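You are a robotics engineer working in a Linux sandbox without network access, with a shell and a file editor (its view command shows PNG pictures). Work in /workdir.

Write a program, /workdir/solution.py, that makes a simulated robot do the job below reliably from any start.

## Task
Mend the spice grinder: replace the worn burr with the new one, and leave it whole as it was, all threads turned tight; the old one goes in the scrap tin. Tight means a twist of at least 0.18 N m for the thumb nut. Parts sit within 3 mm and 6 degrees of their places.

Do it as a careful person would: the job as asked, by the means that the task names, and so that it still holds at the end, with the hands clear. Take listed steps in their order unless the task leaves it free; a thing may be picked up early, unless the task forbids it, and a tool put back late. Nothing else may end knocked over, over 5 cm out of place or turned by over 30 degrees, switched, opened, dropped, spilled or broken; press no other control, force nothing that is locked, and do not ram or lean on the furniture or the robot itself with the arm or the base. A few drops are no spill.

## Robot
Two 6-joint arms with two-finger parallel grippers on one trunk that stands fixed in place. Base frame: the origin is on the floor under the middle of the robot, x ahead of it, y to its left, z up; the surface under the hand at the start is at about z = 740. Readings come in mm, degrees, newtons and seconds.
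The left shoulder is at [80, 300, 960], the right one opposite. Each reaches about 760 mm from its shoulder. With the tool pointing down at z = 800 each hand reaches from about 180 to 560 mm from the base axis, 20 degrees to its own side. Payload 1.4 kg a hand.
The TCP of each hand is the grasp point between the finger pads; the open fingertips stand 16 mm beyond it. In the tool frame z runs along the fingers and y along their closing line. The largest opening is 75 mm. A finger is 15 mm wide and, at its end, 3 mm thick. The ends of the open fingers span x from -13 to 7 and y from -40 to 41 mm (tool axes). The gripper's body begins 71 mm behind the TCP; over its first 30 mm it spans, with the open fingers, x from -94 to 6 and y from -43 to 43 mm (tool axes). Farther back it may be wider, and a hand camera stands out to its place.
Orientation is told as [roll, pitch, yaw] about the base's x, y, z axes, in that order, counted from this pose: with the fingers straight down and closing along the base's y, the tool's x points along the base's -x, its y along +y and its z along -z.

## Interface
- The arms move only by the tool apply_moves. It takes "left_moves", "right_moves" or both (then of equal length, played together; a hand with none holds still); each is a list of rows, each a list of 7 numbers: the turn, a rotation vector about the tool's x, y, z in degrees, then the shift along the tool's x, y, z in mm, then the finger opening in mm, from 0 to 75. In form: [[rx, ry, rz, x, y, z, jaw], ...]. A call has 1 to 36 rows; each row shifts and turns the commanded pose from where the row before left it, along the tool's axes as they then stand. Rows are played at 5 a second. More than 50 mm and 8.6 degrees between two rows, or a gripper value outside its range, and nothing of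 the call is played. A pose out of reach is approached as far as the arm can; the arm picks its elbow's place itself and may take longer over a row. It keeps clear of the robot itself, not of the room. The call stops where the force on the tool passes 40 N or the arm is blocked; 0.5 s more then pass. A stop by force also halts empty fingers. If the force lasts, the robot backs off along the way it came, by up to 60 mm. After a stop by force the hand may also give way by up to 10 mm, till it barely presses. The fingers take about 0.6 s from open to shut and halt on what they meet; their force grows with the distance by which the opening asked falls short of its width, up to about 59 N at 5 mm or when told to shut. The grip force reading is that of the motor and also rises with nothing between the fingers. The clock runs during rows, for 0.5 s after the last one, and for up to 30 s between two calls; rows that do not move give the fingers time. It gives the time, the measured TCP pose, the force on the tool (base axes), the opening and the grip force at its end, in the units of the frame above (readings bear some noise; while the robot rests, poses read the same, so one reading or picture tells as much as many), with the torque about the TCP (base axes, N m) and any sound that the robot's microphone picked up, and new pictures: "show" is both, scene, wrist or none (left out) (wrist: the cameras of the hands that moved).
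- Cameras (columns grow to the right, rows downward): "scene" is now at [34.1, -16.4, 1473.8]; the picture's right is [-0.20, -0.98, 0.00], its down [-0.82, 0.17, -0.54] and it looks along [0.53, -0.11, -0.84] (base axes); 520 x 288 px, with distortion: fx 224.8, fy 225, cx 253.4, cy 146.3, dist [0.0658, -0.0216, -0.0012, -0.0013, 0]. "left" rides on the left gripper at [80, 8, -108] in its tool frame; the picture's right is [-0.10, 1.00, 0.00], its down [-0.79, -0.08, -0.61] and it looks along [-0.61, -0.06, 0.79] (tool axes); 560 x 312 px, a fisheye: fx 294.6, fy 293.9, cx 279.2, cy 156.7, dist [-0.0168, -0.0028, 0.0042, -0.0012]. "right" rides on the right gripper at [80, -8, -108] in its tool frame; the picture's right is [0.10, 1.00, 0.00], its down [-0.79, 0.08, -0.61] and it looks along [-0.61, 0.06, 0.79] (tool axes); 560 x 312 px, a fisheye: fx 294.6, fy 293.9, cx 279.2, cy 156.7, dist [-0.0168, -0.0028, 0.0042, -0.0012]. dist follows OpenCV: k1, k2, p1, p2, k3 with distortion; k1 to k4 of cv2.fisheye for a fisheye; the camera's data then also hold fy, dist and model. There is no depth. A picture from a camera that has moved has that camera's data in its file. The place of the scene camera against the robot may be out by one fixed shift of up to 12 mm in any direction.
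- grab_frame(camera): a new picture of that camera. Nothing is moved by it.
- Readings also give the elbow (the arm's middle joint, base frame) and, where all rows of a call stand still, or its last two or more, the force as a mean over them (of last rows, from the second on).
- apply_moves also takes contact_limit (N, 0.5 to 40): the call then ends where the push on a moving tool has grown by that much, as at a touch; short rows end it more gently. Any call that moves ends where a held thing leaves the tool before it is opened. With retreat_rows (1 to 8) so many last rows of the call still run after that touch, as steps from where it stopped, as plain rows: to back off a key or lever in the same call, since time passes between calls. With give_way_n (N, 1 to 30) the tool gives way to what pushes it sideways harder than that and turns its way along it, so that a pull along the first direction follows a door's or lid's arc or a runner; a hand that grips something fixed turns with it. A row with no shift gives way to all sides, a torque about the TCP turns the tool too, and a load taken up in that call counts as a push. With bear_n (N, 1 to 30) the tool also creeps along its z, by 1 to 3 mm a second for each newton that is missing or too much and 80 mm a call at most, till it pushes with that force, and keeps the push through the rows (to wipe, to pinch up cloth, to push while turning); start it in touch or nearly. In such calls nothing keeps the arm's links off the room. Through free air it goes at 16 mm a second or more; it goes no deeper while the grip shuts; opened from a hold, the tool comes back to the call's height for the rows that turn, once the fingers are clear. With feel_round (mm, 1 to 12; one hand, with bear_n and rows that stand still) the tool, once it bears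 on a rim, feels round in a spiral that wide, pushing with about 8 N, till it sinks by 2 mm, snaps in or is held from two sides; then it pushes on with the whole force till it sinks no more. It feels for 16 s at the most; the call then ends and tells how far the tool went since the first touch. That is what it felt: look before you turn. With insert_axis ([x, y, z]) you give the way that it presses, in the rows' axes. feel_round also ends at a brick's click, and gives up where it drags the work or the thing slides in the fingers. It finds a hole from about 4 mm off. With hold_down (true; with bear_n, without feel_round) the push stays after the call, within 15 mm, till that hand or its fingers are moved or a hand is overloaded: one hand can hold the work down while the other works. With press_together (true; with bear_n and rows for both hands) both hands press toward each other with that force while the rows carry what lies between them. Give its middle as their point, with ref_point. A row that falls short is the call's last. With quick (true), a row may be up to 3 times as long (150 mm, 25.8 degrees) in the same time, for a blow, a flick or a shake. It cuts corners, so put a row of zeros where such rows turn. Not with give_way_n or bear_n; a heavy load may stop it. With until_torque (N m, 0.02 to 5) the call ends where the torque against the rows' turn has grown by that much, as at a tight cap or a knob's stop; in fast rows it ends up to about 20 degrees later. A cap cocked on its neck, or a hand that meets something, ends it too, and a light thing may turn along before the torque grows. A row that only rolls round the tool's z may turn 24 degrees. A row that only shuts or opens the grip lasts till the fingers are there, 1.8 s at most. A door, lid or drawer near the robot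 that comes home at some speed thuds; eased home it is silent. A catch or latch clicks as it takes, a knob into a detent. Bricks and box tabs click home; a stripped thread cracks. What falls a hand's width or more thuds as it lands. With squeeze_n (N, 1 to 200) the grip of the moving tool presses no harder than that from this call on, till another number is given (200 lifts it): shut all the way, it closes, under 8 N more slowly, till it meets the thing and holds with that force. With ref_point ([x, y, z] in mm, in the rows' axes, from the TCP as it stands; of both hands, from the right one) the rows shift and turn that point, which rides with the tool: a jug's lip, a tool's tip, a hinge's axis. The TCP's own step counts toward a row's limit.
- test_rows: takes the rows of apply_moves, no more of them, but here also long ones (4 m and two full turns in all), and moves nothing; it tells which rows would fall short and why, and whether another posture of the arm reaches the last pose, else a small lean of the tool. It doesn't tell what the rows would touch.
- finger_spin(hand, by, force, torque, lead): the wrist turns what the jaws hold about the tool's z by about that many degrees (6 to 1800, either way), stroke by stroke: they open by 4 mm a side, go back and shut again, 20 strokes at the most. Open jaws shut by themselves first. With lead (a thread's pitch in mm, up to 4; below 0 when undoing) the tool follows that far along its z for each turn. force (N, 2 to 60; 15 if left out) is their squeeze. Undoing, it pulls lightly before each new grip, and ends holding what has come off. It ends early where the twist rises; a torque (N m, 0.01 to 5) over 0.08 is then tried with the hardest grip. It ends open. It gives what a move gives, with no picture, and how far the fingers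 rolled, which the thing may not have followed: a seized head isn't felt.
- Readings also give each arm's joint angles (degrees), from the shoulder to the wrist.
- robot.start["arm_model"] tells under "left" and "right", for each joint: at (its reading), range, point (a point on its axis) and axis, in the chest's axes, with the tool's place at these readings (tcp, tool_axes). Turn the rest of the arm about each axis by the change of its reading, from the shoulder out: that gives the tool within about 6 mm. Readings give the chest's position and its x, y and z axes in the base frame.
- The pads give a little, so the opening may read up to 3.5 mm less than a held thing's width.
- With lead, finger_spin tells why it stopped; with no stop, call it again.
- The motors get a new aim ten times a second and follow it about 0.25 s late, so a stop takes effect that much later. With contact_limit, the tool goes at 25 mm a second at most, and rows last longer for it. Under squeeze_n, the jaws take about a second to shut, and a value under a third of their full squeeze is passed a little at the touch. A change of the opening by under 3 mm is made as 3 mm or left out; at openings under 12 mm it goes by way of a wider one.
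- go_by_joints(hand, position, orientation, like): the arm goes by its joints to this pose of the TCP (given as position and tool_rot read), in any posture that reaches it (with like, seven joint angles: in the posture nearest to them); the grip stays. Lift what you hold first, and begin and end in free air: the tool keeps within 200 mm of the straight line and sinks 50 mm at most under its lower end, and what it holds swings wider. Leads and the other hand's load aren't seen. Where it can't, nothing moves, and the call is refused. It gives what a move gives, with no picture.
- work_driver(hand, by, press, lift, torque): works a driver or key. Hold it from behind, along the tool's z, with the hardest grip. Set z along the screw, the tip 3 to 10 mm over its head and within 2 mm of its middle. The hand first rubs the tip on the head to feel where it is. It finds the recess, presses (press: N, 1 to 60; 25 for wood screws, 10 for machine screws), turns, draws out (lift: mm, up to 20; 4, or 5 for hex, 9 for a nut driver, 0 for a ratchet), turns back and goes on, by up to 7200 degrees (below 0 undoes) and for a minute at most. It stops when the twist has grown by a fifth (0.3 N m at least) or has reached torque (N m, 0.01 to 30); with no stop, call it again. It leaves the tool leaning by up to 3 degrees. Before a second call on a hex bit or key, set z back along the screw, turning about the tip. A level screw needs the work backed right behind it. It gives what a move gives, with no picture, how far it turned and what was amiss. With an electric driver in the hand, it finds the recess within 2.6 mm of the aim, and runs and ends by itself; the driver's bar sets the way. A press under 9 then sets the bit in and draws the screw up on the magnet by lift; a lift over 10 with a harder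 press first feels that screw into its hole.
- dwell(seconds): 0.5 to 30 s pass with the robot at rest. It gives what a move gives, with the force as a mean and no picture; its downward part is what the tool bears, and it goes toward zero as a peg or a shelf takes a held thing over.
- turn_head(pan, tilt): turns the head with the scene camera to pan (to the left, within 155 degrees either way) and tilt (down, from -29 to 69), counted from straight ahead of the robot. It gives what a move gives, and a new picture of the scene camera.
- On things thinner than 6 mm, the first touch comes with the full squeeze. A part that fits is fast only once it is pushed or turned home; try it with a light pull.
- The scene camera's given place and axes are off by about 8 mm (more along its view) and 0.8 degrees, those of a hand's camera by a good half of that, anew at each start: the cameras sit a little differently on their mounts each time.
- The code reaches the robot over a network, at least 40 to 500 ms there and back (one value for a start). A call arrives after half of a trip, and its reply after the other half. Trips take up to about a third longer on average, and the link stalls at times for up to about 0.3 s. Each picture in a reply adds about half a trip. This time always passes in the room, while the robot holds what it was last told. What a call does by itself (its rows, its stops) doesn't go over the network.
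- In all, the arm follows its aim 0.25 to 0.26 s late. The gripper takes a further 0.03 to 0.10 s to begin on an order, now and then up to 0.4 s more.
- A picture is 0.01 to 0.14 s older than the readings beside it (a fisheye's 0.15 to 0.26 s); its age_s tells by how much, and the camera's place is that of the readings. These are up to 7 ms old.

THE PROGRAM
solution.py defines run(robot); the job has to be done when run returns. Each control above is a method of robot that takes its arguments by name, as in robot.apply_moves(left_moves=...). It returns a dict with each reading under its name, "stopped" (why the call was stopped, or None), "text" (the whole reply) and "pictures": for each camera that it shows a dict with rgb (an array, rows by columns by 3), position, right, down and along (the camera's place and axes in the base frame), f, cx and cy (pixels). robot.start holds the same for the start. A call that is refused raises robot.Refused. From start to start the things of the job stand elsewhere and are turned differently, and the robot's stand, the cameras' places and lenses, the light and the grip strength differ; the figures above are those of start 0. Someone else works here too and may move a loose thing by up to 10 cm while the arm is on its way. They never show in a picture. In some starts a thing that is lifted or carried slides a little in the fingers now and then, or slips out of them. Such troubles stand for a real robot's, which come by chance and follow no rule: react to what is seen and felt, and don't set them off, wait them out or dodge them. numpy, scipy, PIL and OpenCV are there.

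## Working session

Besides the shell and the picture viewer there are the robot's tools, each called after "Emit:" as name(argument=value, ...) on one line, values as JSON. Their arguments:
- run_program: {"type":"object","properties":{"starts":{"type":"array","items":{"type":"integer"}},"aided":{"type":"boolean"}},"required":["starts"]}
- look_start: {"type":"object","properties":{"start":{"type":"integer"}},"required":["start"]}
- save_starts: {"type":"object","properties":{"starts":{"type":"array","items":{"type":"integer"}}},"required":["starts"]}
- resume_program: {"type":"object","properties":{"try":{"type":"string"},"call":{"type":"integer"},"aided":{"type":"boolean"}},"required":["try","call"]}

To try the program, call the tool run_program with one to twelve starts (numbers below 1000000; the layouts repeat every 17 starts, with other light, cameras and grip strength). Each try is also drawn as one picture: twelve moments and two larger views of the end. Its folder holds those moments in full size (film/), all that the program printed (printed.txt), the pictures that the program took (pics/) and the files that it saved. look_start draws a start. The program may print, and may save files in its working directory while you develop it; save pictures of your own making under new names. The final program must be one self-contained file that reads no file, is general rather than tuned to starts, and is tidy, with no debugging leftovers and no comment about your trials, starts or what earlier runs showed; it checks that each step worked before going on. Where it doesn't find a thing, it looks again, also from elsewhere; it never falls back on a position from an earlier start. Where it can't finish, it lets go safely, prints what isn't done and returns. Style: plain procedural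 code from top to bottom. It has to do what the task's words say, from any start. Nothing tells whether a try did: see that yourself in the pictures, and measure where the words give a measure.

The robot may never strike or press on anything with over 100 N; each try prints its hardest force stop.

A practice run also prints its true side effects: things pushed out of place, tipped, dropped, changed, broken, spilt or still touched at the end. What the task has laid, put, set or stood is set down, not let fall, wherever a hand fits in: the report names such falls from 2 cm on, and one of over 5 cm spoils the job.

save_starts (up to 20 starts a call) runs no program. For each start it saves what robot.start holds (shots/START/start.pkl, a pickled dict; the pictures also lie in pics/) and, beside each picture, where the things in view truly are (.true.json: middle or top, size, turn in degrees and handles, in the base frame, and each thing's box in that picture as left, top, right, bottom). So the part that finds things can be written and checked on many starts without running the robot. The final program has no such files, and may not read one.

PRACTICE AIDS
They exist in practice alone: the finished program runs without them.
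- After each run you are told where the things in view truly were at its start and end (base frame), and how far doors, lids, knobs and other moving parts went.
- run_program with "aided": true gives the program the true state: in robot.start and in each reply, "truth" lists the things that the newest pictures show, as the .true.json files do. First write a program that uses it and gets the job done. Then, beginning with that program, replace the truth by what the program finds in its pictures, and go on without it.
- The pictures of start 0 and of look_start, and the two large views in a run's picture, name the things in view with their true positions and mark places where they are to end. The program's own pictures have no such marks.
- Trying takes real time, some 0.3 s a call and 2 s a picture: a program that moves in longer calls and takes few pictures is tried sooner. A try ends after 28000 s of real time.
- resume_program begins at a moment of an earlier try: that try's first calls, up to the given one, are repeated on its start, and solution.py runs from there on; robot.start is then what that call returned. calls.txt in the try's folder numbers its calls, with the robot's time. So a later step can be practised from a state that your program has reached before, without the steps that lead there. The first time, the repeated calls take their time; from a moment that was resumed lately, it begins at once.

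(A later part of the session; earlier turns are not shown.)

```bash
cd /workdir/dev; cat parts.py see.py
```

```text
from arm import *

TABLE = 740.0
SEAT = {"worn burr": 72.0, "new burr": 72.0, "ring": 72.0, "hopper": 78.0, "crank": 152.0, "nut": 166.0}
SHAFT_TOP = 176.0


def finger(side, slider):
    tip = [(7.1, 0, 16), (7.1, 2.8, 16), (-5.5, 0, 16.3), (-5.5, 2, 16.3)]
    middle = [(7.1, 0, -9.7), (7.1, 7, -9.7), (-24.1, 0, -9.7), (-24.1, 2, -9.7)]
    root = [(7.1, 0, -51.4), (7.1, 23.9, -51.4), (-51, 0, -51.4), (-51, 2, -51.4)]
    mount = [(x, y, z) for x in (7.2, -60) for y in (0, 25) for z in (-51, -72)]
    pieces = [(tip + middle, DARK), (middle + root, DARK), (mount, None)]
    if slider:
        pieces.append(([(x, y, z) for x in (7, -20) for y in (-34.7, 20.6) for z in (-62.6, -75)], DARK))
    return [solid(np.array(points) * [1, side, 1], colour, False) for points, colour in pieces]


FINGERS = {1: finger(1, False), -1: finger(-1, True)}
PALM = [block((-94, -45, -130), (6, 45, -71.5), None)]
CAMERA_BODY = [block((62, -30, -150), (108, 14, -112), None)]


def shifted(piece, by):
    planes = piece["planes"].copy()
    planes[:, 3] -= planes[:, :3] @ by
    return dict(piece, a=piece["a"] + by, b=piece["b"] + by, middle=piece["middle"] + by, planes=planes)


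def gripper(width):
    return PALM + [shifted(piece, np.array([0, side * width / 2, 0])) for side in FINGERS for piece in FINGERS[side]]


def hole(radius, z):
    return lathe([(radius, z - 0.2), (radius, z + 0.05)], OTHER, creases=False)


def burr(colour):
    return [lathe([(16.6, 0), (16.6, 10), (9.4, 23.7)], colour, creases=False), hole(5.9, 23.7)]


SQUARE = [(a * half, b * half, z) for half, z in ((3.9, 151.7), (3.9, 163), (2.75, 165.5)) for a in (-1, 1) for b in (-1, 1)]
BASE = [block((-62, -62, 2.4), (62, 62, 14.4), GREEN, 4),
        block((-49.6, -49.6, 13.4), (49.6, 49.6, 64.4), OTHER, creases=False),
        block((-55.3, -55.3, 63.4), (55.3, 55.3, 72), GREEN, 4.1),
        lathe([(26.9, 72), (26.9, 77.5)], GREEN, creases=False),
        block((-8, -75, 15), (8, -50, 45), None),
        lathe([(5.45, 72), (5.45, 151.7)], STEEL, creases=False, sides=24),
        solid(np.array(SQUARE), STEEL, False),
        lathe([(2.7, 164.5), (2.7, SHAFT_TOP)], STEEL, creases=False, sides=24)]
BASE += [lathe([(3.8, 72), (3.5, 73)], BRASS, (x, y), False, 16) for x in (-42.5, 42.5) for y in (-42.5, 42.5)]
SHAPE = {
    "nut": [lathe([(7.6, 0), (7.6, 6)], BRASS, creases=False), lathe([(12.8, 5), (12.8, 17)], BRASS), hole(3.3, 17)],
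    "crank": [block((-10.8, -10.8, 0), (10.8, 10.8, 14.1), GREEN),
              block((5, -5.9, 0.2), (75.8, 5.9, 5.8), GREEN, 1.5),
              lathe([(6, 5.8), (10.8, 22), (11.5, 27), (11.2, 32), (9.5, 34.8), (6.5, 36)], None, (68.5, 0), False, 24)],
    "hopper": [lathe([(26.85, -0.5), (26.85, 25.8)], BRASS, creases=False),
               lathe([(26.85, 25.8), (45, 55.9)], BRASS),
               lathe([(9.6, 42), (9.6, 74.1)], BRASS)],
    "ring": [lathe([(22.8, 0), (22.8, 29.5)], STEEL), hole(18.1, 29.5)],
    "worn burr": burr(DARK),
    "new burr": burr(WHITE),
    "tin": [block((-55, -45, 0), (55, 45, 28), RED, 4)],
    "board": [block((-50, -55, 0), (50, 55, 10), OTHER)]}


def raised(T, by):
    return frame([0, 0, by]) @ T


def seated(name):
    return [shifted(piece, np.array([0, 0, SEAT[name]])) for piece in SHAPE[name]]


def skin(solids, spacing=12):
    """Points spread over the edges of the solids."""
    a, b = (np.vstack([s[end] for s in solids]) for end in "ab")
    points = np.vstack([a + (b - a) * k for k in np.linspace(0, 1, 9)])
    return points[np.unique((points / spacing).round(), axis=0, return_index=True)[1]]


def clearance(points, things):
    """About how far the points stay from the things, each a list of solids with its pose."""
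    least = 100.0
    for solids, T in things:
        local = apply(inv(T), points)
        for s in solids:
            near = local[np.linalg.norm(local - s["middle"], axis=1) < s["radius"] + least]
            if len(near):
                least = min(least, (near @ s["planes"][:, :3].T + s["planes"][:, 3]).max(1).min())
    return least
from parts import *
from scipy.optimize import least_squares


def tool_at(p, pitch, yaw):
    """The tool's pose with the closing line level and the fingers leaning ahead by pitch."""
    return frame(p, turn("z", yaw) @ turn("y", -pitch) @ DOWN)


def bearing(arm, p):
    d = np.asarray(p)[:2] - shoulder(arm.hand)[1][:2]
    return np.degrees(np.arctan2(d[1], d[0]))


def polar(arm, radius, angle, z):
    base = shoulder(arm.hand)[1]
    return np.array([base[0], base[1], z]) + turn("z", angle) @ [radius, 0, 0]


def yaw_of(T):
    return np.degrees(np.arctan2(-T[0, 1], T[1, 1]))


def tilt_of(T):
    return np.degrees(np.arccos(np.clip(T[2, 2], -1, 1)))


def upright(T, at=0.0):
    """The pose set upright about the point at that height on its axis."""
    return frame(apply(T, [0, 0, at]) - [0, 0, at], turn("z", yaw_of(T)))


def facing(arm, p, pitch, side, back, height):
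    """A pose of the tool that far before and above a point, turned by side from the arm's bearing to it."""
    yaw = bearing(arm, p) + side
    return tool_at(p + turn("z", yaw) @ [-back, 0, height], pitch, yaw)


def grinder_shape(bench, without=()):
    return BASE + [piece for name in bench.fitted if name not in without for piece in seated(name)]


def things(bench, without=()):
    """All that stands on the table, as solids with their poses."""
    loose = [(SHAPE[name], T) for name, T in bench.places.items() if name not in without]
    return [(grinder_shape(bench, without), bench.grinder)] + loose


def hand_points(arm):
    points = skin(gripper(max(arm.jaw, arm.width)) + CAMERA_BODY)
    return np.vstack([points, apply(arm.grip, skin(SHAPE[arm.held]))]) if arm.held else points


def is_free(arm, bench, poses, margin, without=()):
    """Whether the hand can take all these poses and stay that far from the things on the table."""
    points, others = hand_points(arm), things(bench, without)
    return all(reachable(arm, T, 3) for T in poses) and all(clearance(apply(T, points), others) > margin for T in poses)


def sweep(arm, A, B):
    """Poses from A to B on a way that curves round the arm's base."""
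    base, swing = shoulder(arm.hand)[1], bearing(arm, B[:3, 3]) - bearing(arm, A[:3, 3])
    way, count = gap(moved(B, np.array([0, 0, 0, 0, 0, -swing]), base), A), len(line(A, B, 32))
    return [moved(moved(A, way * k / count, A[:3, 3]), np.array([0, 0, 0, 0, 0, swing * k / count]), base)
            for k in range(1, count + 1)]


def travel(arm, bench, goal):
    """Goes to a pose by the lowest way that stays clear of the things on the table."""
    start = tool_pose(arm)
    for margin in (18, 10, 4):
        for level in np.arange(min(start[2, 3], goal[2, 3]), 1070, 20):
            ends = [raised(T, max(level - T[2, 3], 0)) for T in (start, goal)]
            ends = [T if reachable(arm, T, 3) else tool_at(T[:3, 3], 35, yaw_of(T)) for T in ends]
            for across in (line(*ends, 32), sweep(arm, *ends)):
                way = line(start, ends[0], 30) + across + line(ends[1], goal, 25)
                if is_free(arm, bench, across, margin) and all(reachable(arm, T, -1) for T in way):
                    log("  travel", margin, level, goal[:3, 3], len(way))
                    return follow(arm, way, 5)
    raise Trouble("there is no clear way for the hand")


def look(arm):
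    """A view from the hand's camera: the picture, the camera's true pose, and the hand that hides part of it."""
    pic = arm.robot.grab_frame(camera=arm.hand)["pictures"][arm.hand]
    tool = tool_pose(arm)
    view = pic, tool @ arm.eye, [(gripper(arm.width), tool)]
    dbg.keep(arm, view)
    return view


def behind(view, others):
    """The view with more things that may hide what is looked for."""
    return view[0], view[1], view[2] + others


def find_camera_mount(arm):
    """Finds how the hand's camera truly sits from where the fingers show in its pictures."""
    nominal, T, spread = arm.eye, np.eye(4), doubt([6, 4, 7], 0.3)
    for arm.jaw, fit in ((75, search), (20, refine), (48, refine)):
        play(arm, [], 4)
        T, share, spread = fit(gripper(arm.width), T, spread, [(look(arm)[0], nominal, [])], nominal[:3, 3])
        log("mount", arm.width, round(share, 2), gap(inv(T) @ nominal, nominal))
    arm.eye, arm.jaw = inv(T) @ nominal, 75


def fit_arm(arm, sightings, grinder):
    """Fits the errors of the arm's readings and the grinder's place to where the camera saw the grinder."""
    home = backward(arm.hand, tool_at(polar(arm, 320, 0, 880), 0, 0))

    def unpack(x):
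        arm.offset = x[:6]
        arm.shift = forward(arm.hand, home)[:3, 3] - forward(arm.hand, home + x[:6])[:3, 3] + x[6:9]
        return frame([x[9], x[10], TABLE], turn("z", x[11]))

    def misses(x):
        place, out = unpack(x), [x[:9] / [0.7, 1, 1, 4, 3, 3, 3, 3, 8]]
        for q, seen, weight in sightings:
            tool = tool_pose(arm, q)
            step = gap(place, tool @ seen)
            step[:3] += np.cross(np.radians(step[3:]), tool[:3, 3] - place[:3, 3])
            out.append(weight @ step)
        return np.concatenate(out)

    start = np.concatenate([arm.offset, np.zeros(3), grinder[:2, 3], [yaw_of(grinder)]])
    fit = least_squares(misses, start, loss="soft_l1", f_scale=2)
    dbg.CTX["fit"] = (fit.x, np.abs(fit.fun[9:]).reshape(-1, 6).max(1))
    return unpack(fit.x)


SURVEY = [(25, 0, 60, 250), (30, -45, 30, 225), (30, 45, 30, 225), (15, 0, 20, 235), (45, 0, 70, 200),
          (45, 35, 115, 110), (30, 0, 130, 90), (45, -35, 115, 110), (25, -35, 130, 100)]


def survey(arm, bench):
    """Looks at the grinder from several sides to learn its place and the errors of the arm's readings."""
    shape, sightings = grinder_shape(bench), []
    for stance in SURVEY:
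        goal = facing(arm, bench.grinder[:3, 3], *stance)
        if not is_free(arm, bench, [goal], 15):
            continue
        travel(arm, bench, goal)
        view, tool = look(arm), tool_pose(arm)
        seen, share, spread = search(shape, bench.grinder, doubt(4, 1.5) if sightings else doubt(10, 3.5), [view], tool[:3, 3])
        dbg.draw(view, [(shape, seen)], "survey %.2f" % share)
        log("survey", stance, round(share, 2), gap(seen, bench.grinder))
        if share > 0.45:
            sightings.append((arm.q, inv(tool) @ seen, np.linalg.cholesky(inv(spread + doubt(0.5, 0.15))).T))
            bench.grinder = fit_arm(arm, sightings, bench.grinder)
    log("arm", *dbg.CTX.pop("fit"))
    if len(sightings) < 3:
        raise Trouble("the grinder could not be made out")


def fit_or_search(shape, T, near, far, views, pivot=None):
    """Fits a pose close to the belief, or farther from it where that matches clearly better."""
    close = refine(shape, T, near, views, pivot)
    wide = search(shape, T, far, views, pivot, 2000, 3)
    return wide if wide[1] > 1.1 * close[1] + 0.04 else close


def see_grinder(arm, bench, view, loose=()):
    """Where the grinder shows in this view. The loose parts only count as hiding it."""
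    tool = tool_pose(arm)
    others = [(seated(name), bench.grinder) for name in loose if name in bench.fitted]
    view = behind(view, others + ([(SHAPE[arm.held], tool @ arm.grip)] if arm.held else []))
    shape = grinder_shape(bench, loose)
    T, share, _ = fit_or_search(shape, bench.grinder, doubt(1.5, 0.4), doubt(4, 1.2), [view], tool[:3, 3])
    dbg.draw(view, [(shape, T)] + view[2][1:], "grinder %.2f" % share)
    log("  grinder", view[0]["n"], round(share, 2), gap(T, bench.grinder))
    if share < 0.35:
        raise Trouble("the grinder is not where it was")
    return T


def see_grip(arm, view):
    """Updates how the held part lies in the fingers."""
    shape, pivot = SHAPE[arm.held], np.array([1.0, 0, 9])
    own = view[0], arm.eye, [(gripper(arm.width), np.eye(4))]
    T, share, _ = fit_or_search(shape, arm.grip, doubt([0.8, 0.6, 0.8], 0.6), doubt([4, 1, 4], [1.5, 6, 1.5]), [own], pivot)
    dbg.draw(own, [(shape, T)], "grip %.2f" % share)
    log("  grip", view[0]["n"], round(share, 2), gap(T, arm.grip), "w", arm.width)
    arm.grip = T
    return share
```

```bash
cd /workdir/dev; cat job.py dbg.py
```

```text
from see import *

# For each part: the fingers' lean, how far its axis lies ahead of the TCP and its foot below it, and its width.
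GRIPS = {"nut": (30, 5, 20.6, 25), "crank": (30, 6, 24.4, 21.6), "hopper": (30, 5, 72, 19),
         "ring": (38, 6, 25, 45), "worn burr": (45, 7, 22.8, 31), "new burr": (45, 7, 19.3, 32)}
SQUEEZE = 35
PITCH = 1.0


def grasp_pose(name, place, yaw):
    """The tool's pose that holds a part standing at this place."""
    pitch, ahead, below, _ = GRIPS[name]
    return tool_at(place[:3, 3] + turn("z", yaw) @ [-ahead, 0, below], pitch, yaw)


def grasp_yaws(arm, name, place):
    """The directions from which the part can be gripped, the handiest first."""
    toward = bearing(arm, place[:3, 3])
    if name != "crank":
        return toward + np.array([0, -15, 15, -30, 30, -45, 45, -60, 60])
    sides = (yaw_of(place) + np.array([90, -90, 0, 180]) - toward + 180) % 360 - 180
    return toward + sides[np.argsort(np.abs(sides) + [0, 0, 50, 50])]


def move(arm, T, step=5, **options):
    return follow(arm, line(tool_pose(arm), T, step), **options)


def holds(arm, name):
    return abs(arm.width - GRIPS[name][3]) < 3.5


def close_on(arm, name, place, squeeze=SQUEEZE):
    arm.jaw, arm.empty_bias = 0, arm.bias.copy()
    grip = inv(tool_pose(arm)) @ place
    play(arm, [], 1, squeeze_n=squeeze)
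    grip[1, 3] = 0
    if not holds(arm, name):
        raise Trouble("the fingers missed the %s" % name)
    arm.held, arm.grip = name, grip


def let_go(arm, room=14):
    arm.jaw = min(75, GRIPS[arm.held][3] + room)
    play(arm, [], 2)
    arm.held, arm.bias = None, arm.empty_bias


def check_held(arm):
    """Makes sure that the part is still in the fingers, and sees how it lies there."""
    view = look(arm)
    if not holds(arm, arm.held) or see_grip(arm, view) < 0.25:
        raise Trouble("the %s has left the fingers" % arm.held)
    return view


def seat_pose(grinder, name):
    return upright(grinder @ frame([0, 0, SEAT[name]]))


def reach_for(arm, bench, name, yaw, loose=()):
    """Brings the open fingers round a part that sits on the grinder, and gives the part's pose."""
    arm.jaw = min(75, GRIPS[name][3] + 22)
    travel(arm, bench, raised(grasp_pose(name, seat_pose(bench.grinder, name), yaw), 28))
    for height in (8, 0):
        place = seat_pose(see_grinder(arm, bench, look(arm), loose), name)
        move(arm, raised(grasp_pose(name, place, yaw), height))
    settle(arm, grasp_pose(name, place, yaw), 0.8)
    return place


def stroke_range(arm, place):
    """The two directions between which the hand can swing round the nut."""
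    toward = bearing(arm, place[:3, 3])
    ends = [max(a for a in range(0, 86, 5) if a == 0 or reachable(arm, raised(grasp_pose("nut", place, toward + way * a), 20), 10))
            for way in (-1, 1)]
    return toward - ends[0], toward + ends[1]


def swing(arm, place, start, end, rise=0.0, step=7.5, **options):
    """Swings the hand round the nut's axis, rising that much on the way."""
    shares = np.linspace(0, 1, int(abs(end - start) / step) + 2)[1:]
    return follow(arm, [raised(grasp_pose("nut", place, start + k * (end - start)), k * rise) for k in shares], **options)


def see_nut(arm, bench):
    """Sees where the nut is, and how high it stands over its seat."""
    view = look(arm)
    grinder = see_grinder(arm, bench, view, ("crank", "nut"))
    seat = grinder @ frame([0, 0, SEAT["nut"]])
    T, share, _ = search(SHAPE["nut"], raised(seat, 4), doubt([0.5, 0.5, 4], 0.5), [behind(view, [(seated("crank"), grinder)])], tries=1000)
    dbg.draw(view, [(SHAPE["nut"], T)], "nut %.2f" % share)
    log("  nut", round(share, 2), gap(T, seat))
    return upright(raised(seat, gap(T, seat)[2])), gap(T, seat)[2]


def unscrew_nut(arm, bench):
    first, last = stroke_range(arm, seat_pose(bench.grinder, "nut"))
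    place = reach_for(arm, bench, "nut", first)
    rise = PITCH * (last - first) / 360
    log("strokes", first, last)
    for stroke in range(int(12 * 360 / (last - first))):
        close_on(arm, "nut", place)
        swing(arm, place, first, last, rise, rest=1, free=False)
        place = raised(place, rise)
        dbg.state(arm, "undo %d" % stroke)
        if (stroke + 1) * rise > 5.6:
            move(arm, raised(grasp_pose("nut", place, last), 7), 2, free=False)
            lifted = arm.q
            if see_nut(arm, bench)[1] > (stroke + 1) * rise + 3.5:
                move(arm, raised(grasp_pose("nut", place, last), 20), 4)
                bench.fitted.remove("nut")
                check_held(arm)
                return
            move(arm, grasp_pose("nut", place, last), 3, rest=1, free=False)
        let_go(arm)
        swing(arm, place, last, first, rest=4)
        if stroke % 4 == 0:
            place = see_nut(arm, bench)[0]
            settle(arm, grasp_pose("nut", place, first), 1.0)
    raise Trouble("the nut does not come off")


def lift_off(arm, bench, name):
    """Grips a part on the grinder and draws it up off the shaft."""
    place, height = seat_pose(bench.grinder, name), SHAFT_TOP + 12 - SEAT[name]
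    yaws = [yaw for yaw in grasp_yaws(arm, name, place)
            if all(reachable(arm, raised(grasp_pose(name, place, yaw), z)) for z in (0, height))]
    if not yaws:
        raise Trouble("the %s is out of reach" % name)
    place = reach_for(arm, bench, name, yaws[0], ("crank",))
    close_on(arm, name, place)
    dbg.state(arm, "gripped")
    bench.fitted.remove(name)
    top = raised(grasp_pose(name, place, yaws[0]), height)
    for z in (-0.75 * height, -0.4 * height, 0):
        move(arm, raised(top, z), 6, rest=2)
        log("  lift", gap(tool_pose(arm), raised(top, z)))
    settle(arm, top, 3)
    check_held(arm)


def free_spot(arm, bench):
    """A clear place on the table for the held part, with the tool's pose that stands it there."""
    name, points, others = arm.held, hand_points(arm), things(bench)
    side = (yaw_of(tool_pose(arm)) - bearing(arm, tool_pose(arm)[:3, 3])) * 0
    own = yaw_of(tool_pose(arm) @ arm.grip) - yaw_of(tool_pose(arm))
    options = []
    for radius in range(330, 480, 20):
        for angle in range(-40, 51, 4):
            place = frame(polar(arm, radius, angle, TABLE), turn("z", angle + side + own))
            tool, away = place @ inv(arm.grip), place[:3, 3] - bench.grinder[:3, 3]
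            if -110 < away[0] < 30 and place[0, 3] > 330 and reachable(arm, tool, 8):
                room = min(clearance(apply(raised(tool, z), points), others) for z in (0, 60, 120))
                options.append((min(room, 45) - 0.04 * np.linalg.norm(away), room, place, tool))
    _, room, place, tool = max(options, key=lambda option: option[0])
    log("  spot", place[:3, 3], room)
    if room < 10:
        raise Trouble("there is no room on the table for the %s" % name)
    return place


def see_part(arm, bench, name, views, near, far):
    """Fits a part on the table to the views, and keeps its pose."""
    views = [behind(view, things(bench, [name])) for view in views]
    T, share, spread = fit_or_search(SHAPE[name], bench.places[name], near, far, views)
    dbg.draw(views[-1], [(SHAPE[name], T)], "%s %.2f" % (name, share))
    log("  part", name, views[-1][0]["n"], round(share, 2), gap(T, bench.places[name]), np.sqrt(np.diag(spread)))
    if share < 0.35:
        raise Trouble("the %s is not where it was" % name)
    bench.places[name] = T
    return T


def set_down(arm, bench):
    """Stands the held part on a clear place of the table."""
    name, place = arm.held, free_spot(arm, bench)
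    travel(arm, bench, raised(place @ inv(arm.grip), 25))
    check_held(arm)
    move(arm, raised(place @ inv(arm.grip), 8))
    move(arm, raised(place @ inv(arm.grip), -1.5), 2.5, free=False)
    dbg.state(arm, "down")
    bench.places[name] = upright(tool_pose(arm) @ arm.grip)
    let_go(arm, 20)
    move(arm, raised(tool_pose(arm), 30), 8)
    see_part(arm, bench, name, [look(arm)], doubt(1.5, [0.5, 0.5, 2]), doubt([5, 5, 2], [1, 1, 5]))


def pick_up(arm, bench, name):
    """Takes a part that stands on the table."""
    arm.jaw, place = min(75, GRIPS[name][3] + 22), bench.places[name]
    yaws = [yaw for yaw in grasp_yaws(arm, name, place)
            if is_free(arm, bench, [raised(grasp_pose(name, place, yaw), z) for z in (0, 30)], 6, [name, "board"])]
    if not yaws:
        raise Trouble("the %s is out of reach" % name)
    travel(arm, bench, raised(grasp_pose(name, place, yaws[0]), 30))
    for height in (8, 0):
        place = upright(see_part(arm, bench, name, [look(arm)], doubt(1.5, [0.5, 0.5, 2]), doubt([5, 5, 2], [1, 1, 5])))
        yaw = min(grasp_yaws(arm, name, place), key=lambda a: abs(a - yaws[0]))
        move(arm, raised(grasp_pose(name, place, yaw), height))
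    settle(arm, grasp_pose(name, place, yaw), 0.8)
    close_on(arm, name, see_part(arm, bench, name, [look(arm)], doubt(1.0, [0.5, 0.5, 1]), doubt(2, 1)))
    dbg.state(arm, "gripped")
    del bench.places[name]
    check_held(arm)
    move(arm, raised(tool_pose(arm), 35), 8)
    check_held(arm)


def put_in_tin(arm, bench):
    """Lays the held part on the floor of the tin."""
    tin = bench.places["tin"]
    toward = bearing(arm, tin[:3, 3])
    for pitch, short in ((45, 0), (45, 10), (50, 10), (54, 12), (57, 15), (60, 18), (64, 20)):
        goal = facing(arm, tin[:3, 3], pitch, 0, 7 + short, 0)
        goal = raised(goal, TABLE + 6 - apply(goal, hand_points(arm))[:, 2].min())
        if all(reachable(arm, raised(goal, z), 4) for z in (0, 60)):
            break
    log("  tin", pitch, short, goal[:3, 3])
    travel(arm, bench, raised(goal, 55))
    check_held(arm)
    move(arm, raised(goal, 12))
    settle(arm, raised(goal, 12), 2)
    move(arm, goal, 4, free=False)
    dbg.state(arm, "in tin")
    look(arm)
    let_go(arm, 10)
    move(arm, raised(goal, 60), 10)
    look(arm)


def hover(arm, bench, yaw, tolerance):
    """Holds the part over the tip of the shaft, on its axis, and gives the pose of its seat."""
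    name = arm.held
    above = SHAFT_TOP + 3 - SEAT[name]
    seat = frame(seat_pose(bench.grinder, name)[:3, 3], turn("z", yaw))
    travel(arm, bench, raised(seat @ inv(arm.grip), above + 14))
    for _ in range(4):
        grinder = see_grinder(arm, bench, check_held(arm), ("crank",))
        seat[:3, 3] = apply(grinder, [0, 0, SHAFT_TOP]) - [0, 0, SHAFT_TOP - SEAT[name]]
        goal = raised(seat @ inv(arm.grip), above)
        miss = gap(tool_pose(arm), goal)
        log("  hover", miss)
        if np.linalg.norm(miss[:2]) < tolerance and abs(miss[2]) < 2:
            break
        if np.linalg.norm(miss[:3]) > 4:
            move(arm, goal)
        settle(arm, goal, 0.7 * tolerance)
    return seat


def fitting_yaw(arm, bench, name):
    """How the held part is to be turned on the grinder."""
    if name in ("crank", "hopper"):
        return yaw_of(bench.grinder)
    return bearing(arm, bench.grinder[:3, 3]) + yaw_of(tool_pose(arm) @ arm.grip) - yaw_of(tool_pose(arm))


def put_on(arm, bench):
    """Leads the held part down the shaft to its seat."""
    name = arm.held
    seat = hover(arm, bench, fitting_yaw(arm, bench, name), 0.7)
    end = 3.5 if name == "new burr" else -1.0
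    for height in (SHAFT_TOP - SEAT[name] - 8, SHAFT_TOP - SEAT[name] - 30, end):
        goal = raised(seat @ inv(arm.grip), max(height, end))
        move(arm, goal, 4, free=False)
        log("  down", height, gap(tool_pose(arm), goal))
        dbg.state(arm, "down")
        look(arm)
    let_go(arm)
    bench.fitted.append(name)
    move(arm, raised(tool_pose(arm), 28), 8)
    see_grinder(arm, bench, look(arm))
    dbg.state(arm, "fitted")


def screw_on(arm, bench):
    last, first = stroke_range(arm, seat_pose(bench.grinder, "nut"))
    seat = hover(arm, bench, first + yaw_of(tool_pose(arm) @ arm.grip) - yaw_of(tool_pose(arm)), 0.5)
    move(arm, raised(seat @ inv(arm.grip), 3), 2, free=False)
    dbg.state(arm, "on stud")
    bench.fitted.append("nut")
    place, height = see_nut(arm, bench)
    dbg.checkpoint("stud", arm, bench)
    rise = -PITCH * (first - last) / 360
    for stroke in range(20):
        swing(arm, raised(place, -1.5), first, last, rise, rest=2, free=False)
        dbg.state(arm, "screw %d" % stroke)
        let_go(arm)
        swing(arm, place, last, first, rest=4)
        place, height = see_nut(arm, bench)
        settle(arm, grasp_pose("nut", place, first), 1.0)
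        if height < 0.9:
            break
        close_on(arm, "nut", place, 20)
    dbg.checkpoint("low", arm, bench)
    for stroke in range(3):
        close_on(arm, "nut", place, 12)
        for a in np.arange(first, last + 10, -10):
            swing(arm, place, a, a - 10, 0, 2.5, rest=2, free=False)
            dbg.state(arm, "tighten %d %d" % (stroke, a - first - 10))
        let_go(arm)
        swing(arm, place, a - 10, first, rest=4)
    move(arm, raised(tool_pose(arm), 40), 8)


def run(robot):
    robot = dbg.Counting(robot)
    arm = new_arm(robot, "right")
    bench = SimpleNamespace(grinder=None, fitted=["worn burr", "ring", "hopper", "crank", "nut"], places={})
    dbg.seed(robot, bench)
    move(arm, raised(tool_pose(arm), 50), 25, rest=0, free=False)
    follow(arm, sweep(arm, tool_pose(arm), tool_at(polar(arm, 300, bearing(arm, tool_pose(arm)[:3, 3]), 1010), 15, bearing(arm, tool_pose(arm)[:3, 3]))), 4)
    dbg.scene(robot)
    find_camera_mount(arm)
    survey(arm, bench)
    for angle, pitch in ((-28, 8), (-20, 22), (36, 22), (36, 8), (8, 8)):
        travel(arm, bench, tool_at(polar(arm, 320, angle, 1000), pitch, angle))
        look(arm)
    dbg.scene(robot)
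    dbg.step("unscrew", arm, bench)
    unscrew_nut(arm, bench)
    set_down(arm, bench)
    for name in ("crank", "hopper", "ring"):
        dbg.step("off " + name, arm, bench)
        lift_off(arm, bench, name)
        set_down(arm, bench)
    dbg.step("off burr", arm, bench)
    lift_off(arm, bench, "worn burr")
    put_in_tin(arm, bench)
    dbg.step("new burr", arm, bench)
    views = []
    for stance in ((25, 25, 40, 70), (25, -25, 40, 70), (45, 0, 40, 50)):
        goal = facing(arm, bench.places["new burr"][:3, 3], *stance)
        if is_free(arm, bench, [goal], 10):
            travel(arm, bench, goal)
            views.append(look(arm))
    dbg.leaning(arm, bench)
    see_part(arm, bench, "new burr", views, doubt(2, 1), doubt(5, 3))
    for name in ("new burr", "ring", "hopper", "crank"):
        dbg.step("on " + name, arm, bench)
        pick_up(arm, bench, name)
        put_on(arm, bench)
    dbg.step("on nut", arm, bench)
    pick_up(arm, bench, "nut")
    screw_on(arm, bench)
import pickle,numpy as np,cv2
np.set_printoptions(precision=2,suppress=True,linewidth=220)
LOG=None
def log(*a):
    global LOG
    if LOG is None: LOG=open('log.txt','w')
    print(*a,file=LOG,flush=True)
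def truth(s,name):
    for x in s.get('truth') or []:
        if x['name']==name and 'centre' in x: return x
N=[0,0];CTX={}
def keep(arm,view):
    CTX["held"]=arm.held;CTX["grip"]=arm.grip
    N[0]+=1;pic=view[0];pic['n']=N[0]
    pickle.dump(dict(pic=dict(pic),C=view[1],tool=view[2][0][1],width=arm.width,q=arm.q,t=arm.reply['t'],truth=arm.reply.get('truth'),ctx=dict(CTX)),open('v%03d.pkl'%N[0],'wb'))
    cv2.imwrite('v%03d_right.png'%N[0],pic['rgb'][:,:,::-1])
def draw(view,items,label=''):
    import mdl
    N[1]+=1
    im=mdl.overlay(view[0],[(s,T,view,c) for (s,T),c in zip(items,[(0,255,255),(255,0,255),(0,255,0),(255,255,0)])],label='v%d %s'%(view[0].get('n',0),label))
    cv2.imwrite('o%03d.jpg'%N[1],im)
def tr(s):
    return ' | '.join('%s %s y%d t%d'%(x['name'].split()[-1][:4],[int(v) for v in x['centre']],x['yaw'],x['tilt']) for x in s.get('truth') or [] if 'centre' in x and x['name'].split()[-1] not in('leaflet','tin','board'))
class Counting:
    def __init__(s,robot,n=0): s._r=robot;s.n=n;s.start=robot.start;s.Refused=robot.Refused
    def __getattr__(s,k):
        f=getattr(s._r,k)
        def g(**kw):
            s.n+=1;return f(**kw)
        return g
def checkpoint(name,arm,*more):
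    r=arm.robot;arm.robot=None;rep=arm.reply;arm.reply={k:v for k,v in rep.items() if k!='pictures'}
    pickle.dump((r.n,N,arm,more),open('cp_%s.pkl'%name,'wb'));arm.robot=r;log('CHECKPOINT',name,'call',r.n)
def restore(robot,f):
    n,NN,arm,more=pickle.load(open(f,'rb'));arm.robot=Counting(robot,n);N[:]=NN
    return (arm,*more)

def trace(arm,rows,last,qc):
    r=arm.reply
    with open('trace.pkl','ab') as f: pickle.dump(dict(t=r['t'],rows=rows,last=last,qc=qc,q=arm.q,F=r.get('right_mean force'),F1=r['right_contact_force'],T=r['right_ft_torque'],w=arm.width,gf=r['right_finger_force'],ctx=dict(CTX),text=r['text']),f)
def traces(run):
    out=[];f=open(run+'/trace.pkl','rb')
    while True:
        try: out.append(pickle.load(f))
        except EOFError: return out
def state(arm,tag):
    r=arm.reply;extra=[l for l in r['text'].split('\n') if not l.startswith(('right_','left_','t:','chest','head','right joints'))]
    s=tr(arm.robot.grab_frame(camera='right'),arm.held) if r.get('truth') is not None or AIDED else ''
    log('%.1f'%r['t'],tag,'w',arm.width,r['right_finger_force'],'F',r.get('right_mean force'),'T',r['right_ft_torque'],extra or '',s)
AIDED=False
def tr(s,only=None):
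    return ' | '.join('%s %s y%d t%d'%(x['name'].replace('spice grinder ','').replace('grinding ','').replace('grinder ','').replace('brass ','').replace('thumb ',''),[int(v) for v in x['centre']],x['yaw'],x['tilt']) for x in s.get('truth') or [] if 'centre' in x and x['name'].split()[-1] not in('leaflet','tin','board') and (only is None or only in x['name'] or 'base' in x['name']))
def step(name,arm,bench):
    CTX['step']=name;log('=====',name,'t',arm.reply['t'],'view',N[0],'bias',arm.bias);checkpoint(name.replace(' ','_'),arm,bench)
def scene(robot):
    r=robot.grab_frame(camera='scene');k=CTX['scenes']=CTX.get('scenes',0)+1
    pickle.dump(dict(pic=r['pictures']['scene'],truth=r.get('truth')),open('scene%d.pkl'%k,'wb'));cv2.imwrite('scene%d.png'%k,r['pictures']['scene']['rgb'][:,:,::-1])
def layout():
    import os,json,glob
    s=int(os.getcwd().split('start')[-1].split('_')[0])%17;th={}
    for f in glob.glob('/workdir/shots/%d/pics/*.true.json'%s):
        for x in json.load(open(f))['things']:
            if 'centre' in x: th.setdefault(x['name'],x)
    return th
def seed(robot,bench):
    global AIDED
    from vis import frame,turn
    AIDED=bool(robot.start.get('truth'));th=layout()
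    P=lambda n,z:frame([*th[n]['centre'][:2],z],turn('z',th[n]['yaw']))
    bench.grinder=P('thumb nut',740)
    bench.places.update({'tin':P('scrap tin',740),'board':P('spares board',740),'new burr':P('new burr',th['new burr']['foot_top_z'][0])})
def leaning(arm,bench):
    if layout()['new burr']['tilt']>5: raise SystemExit
```

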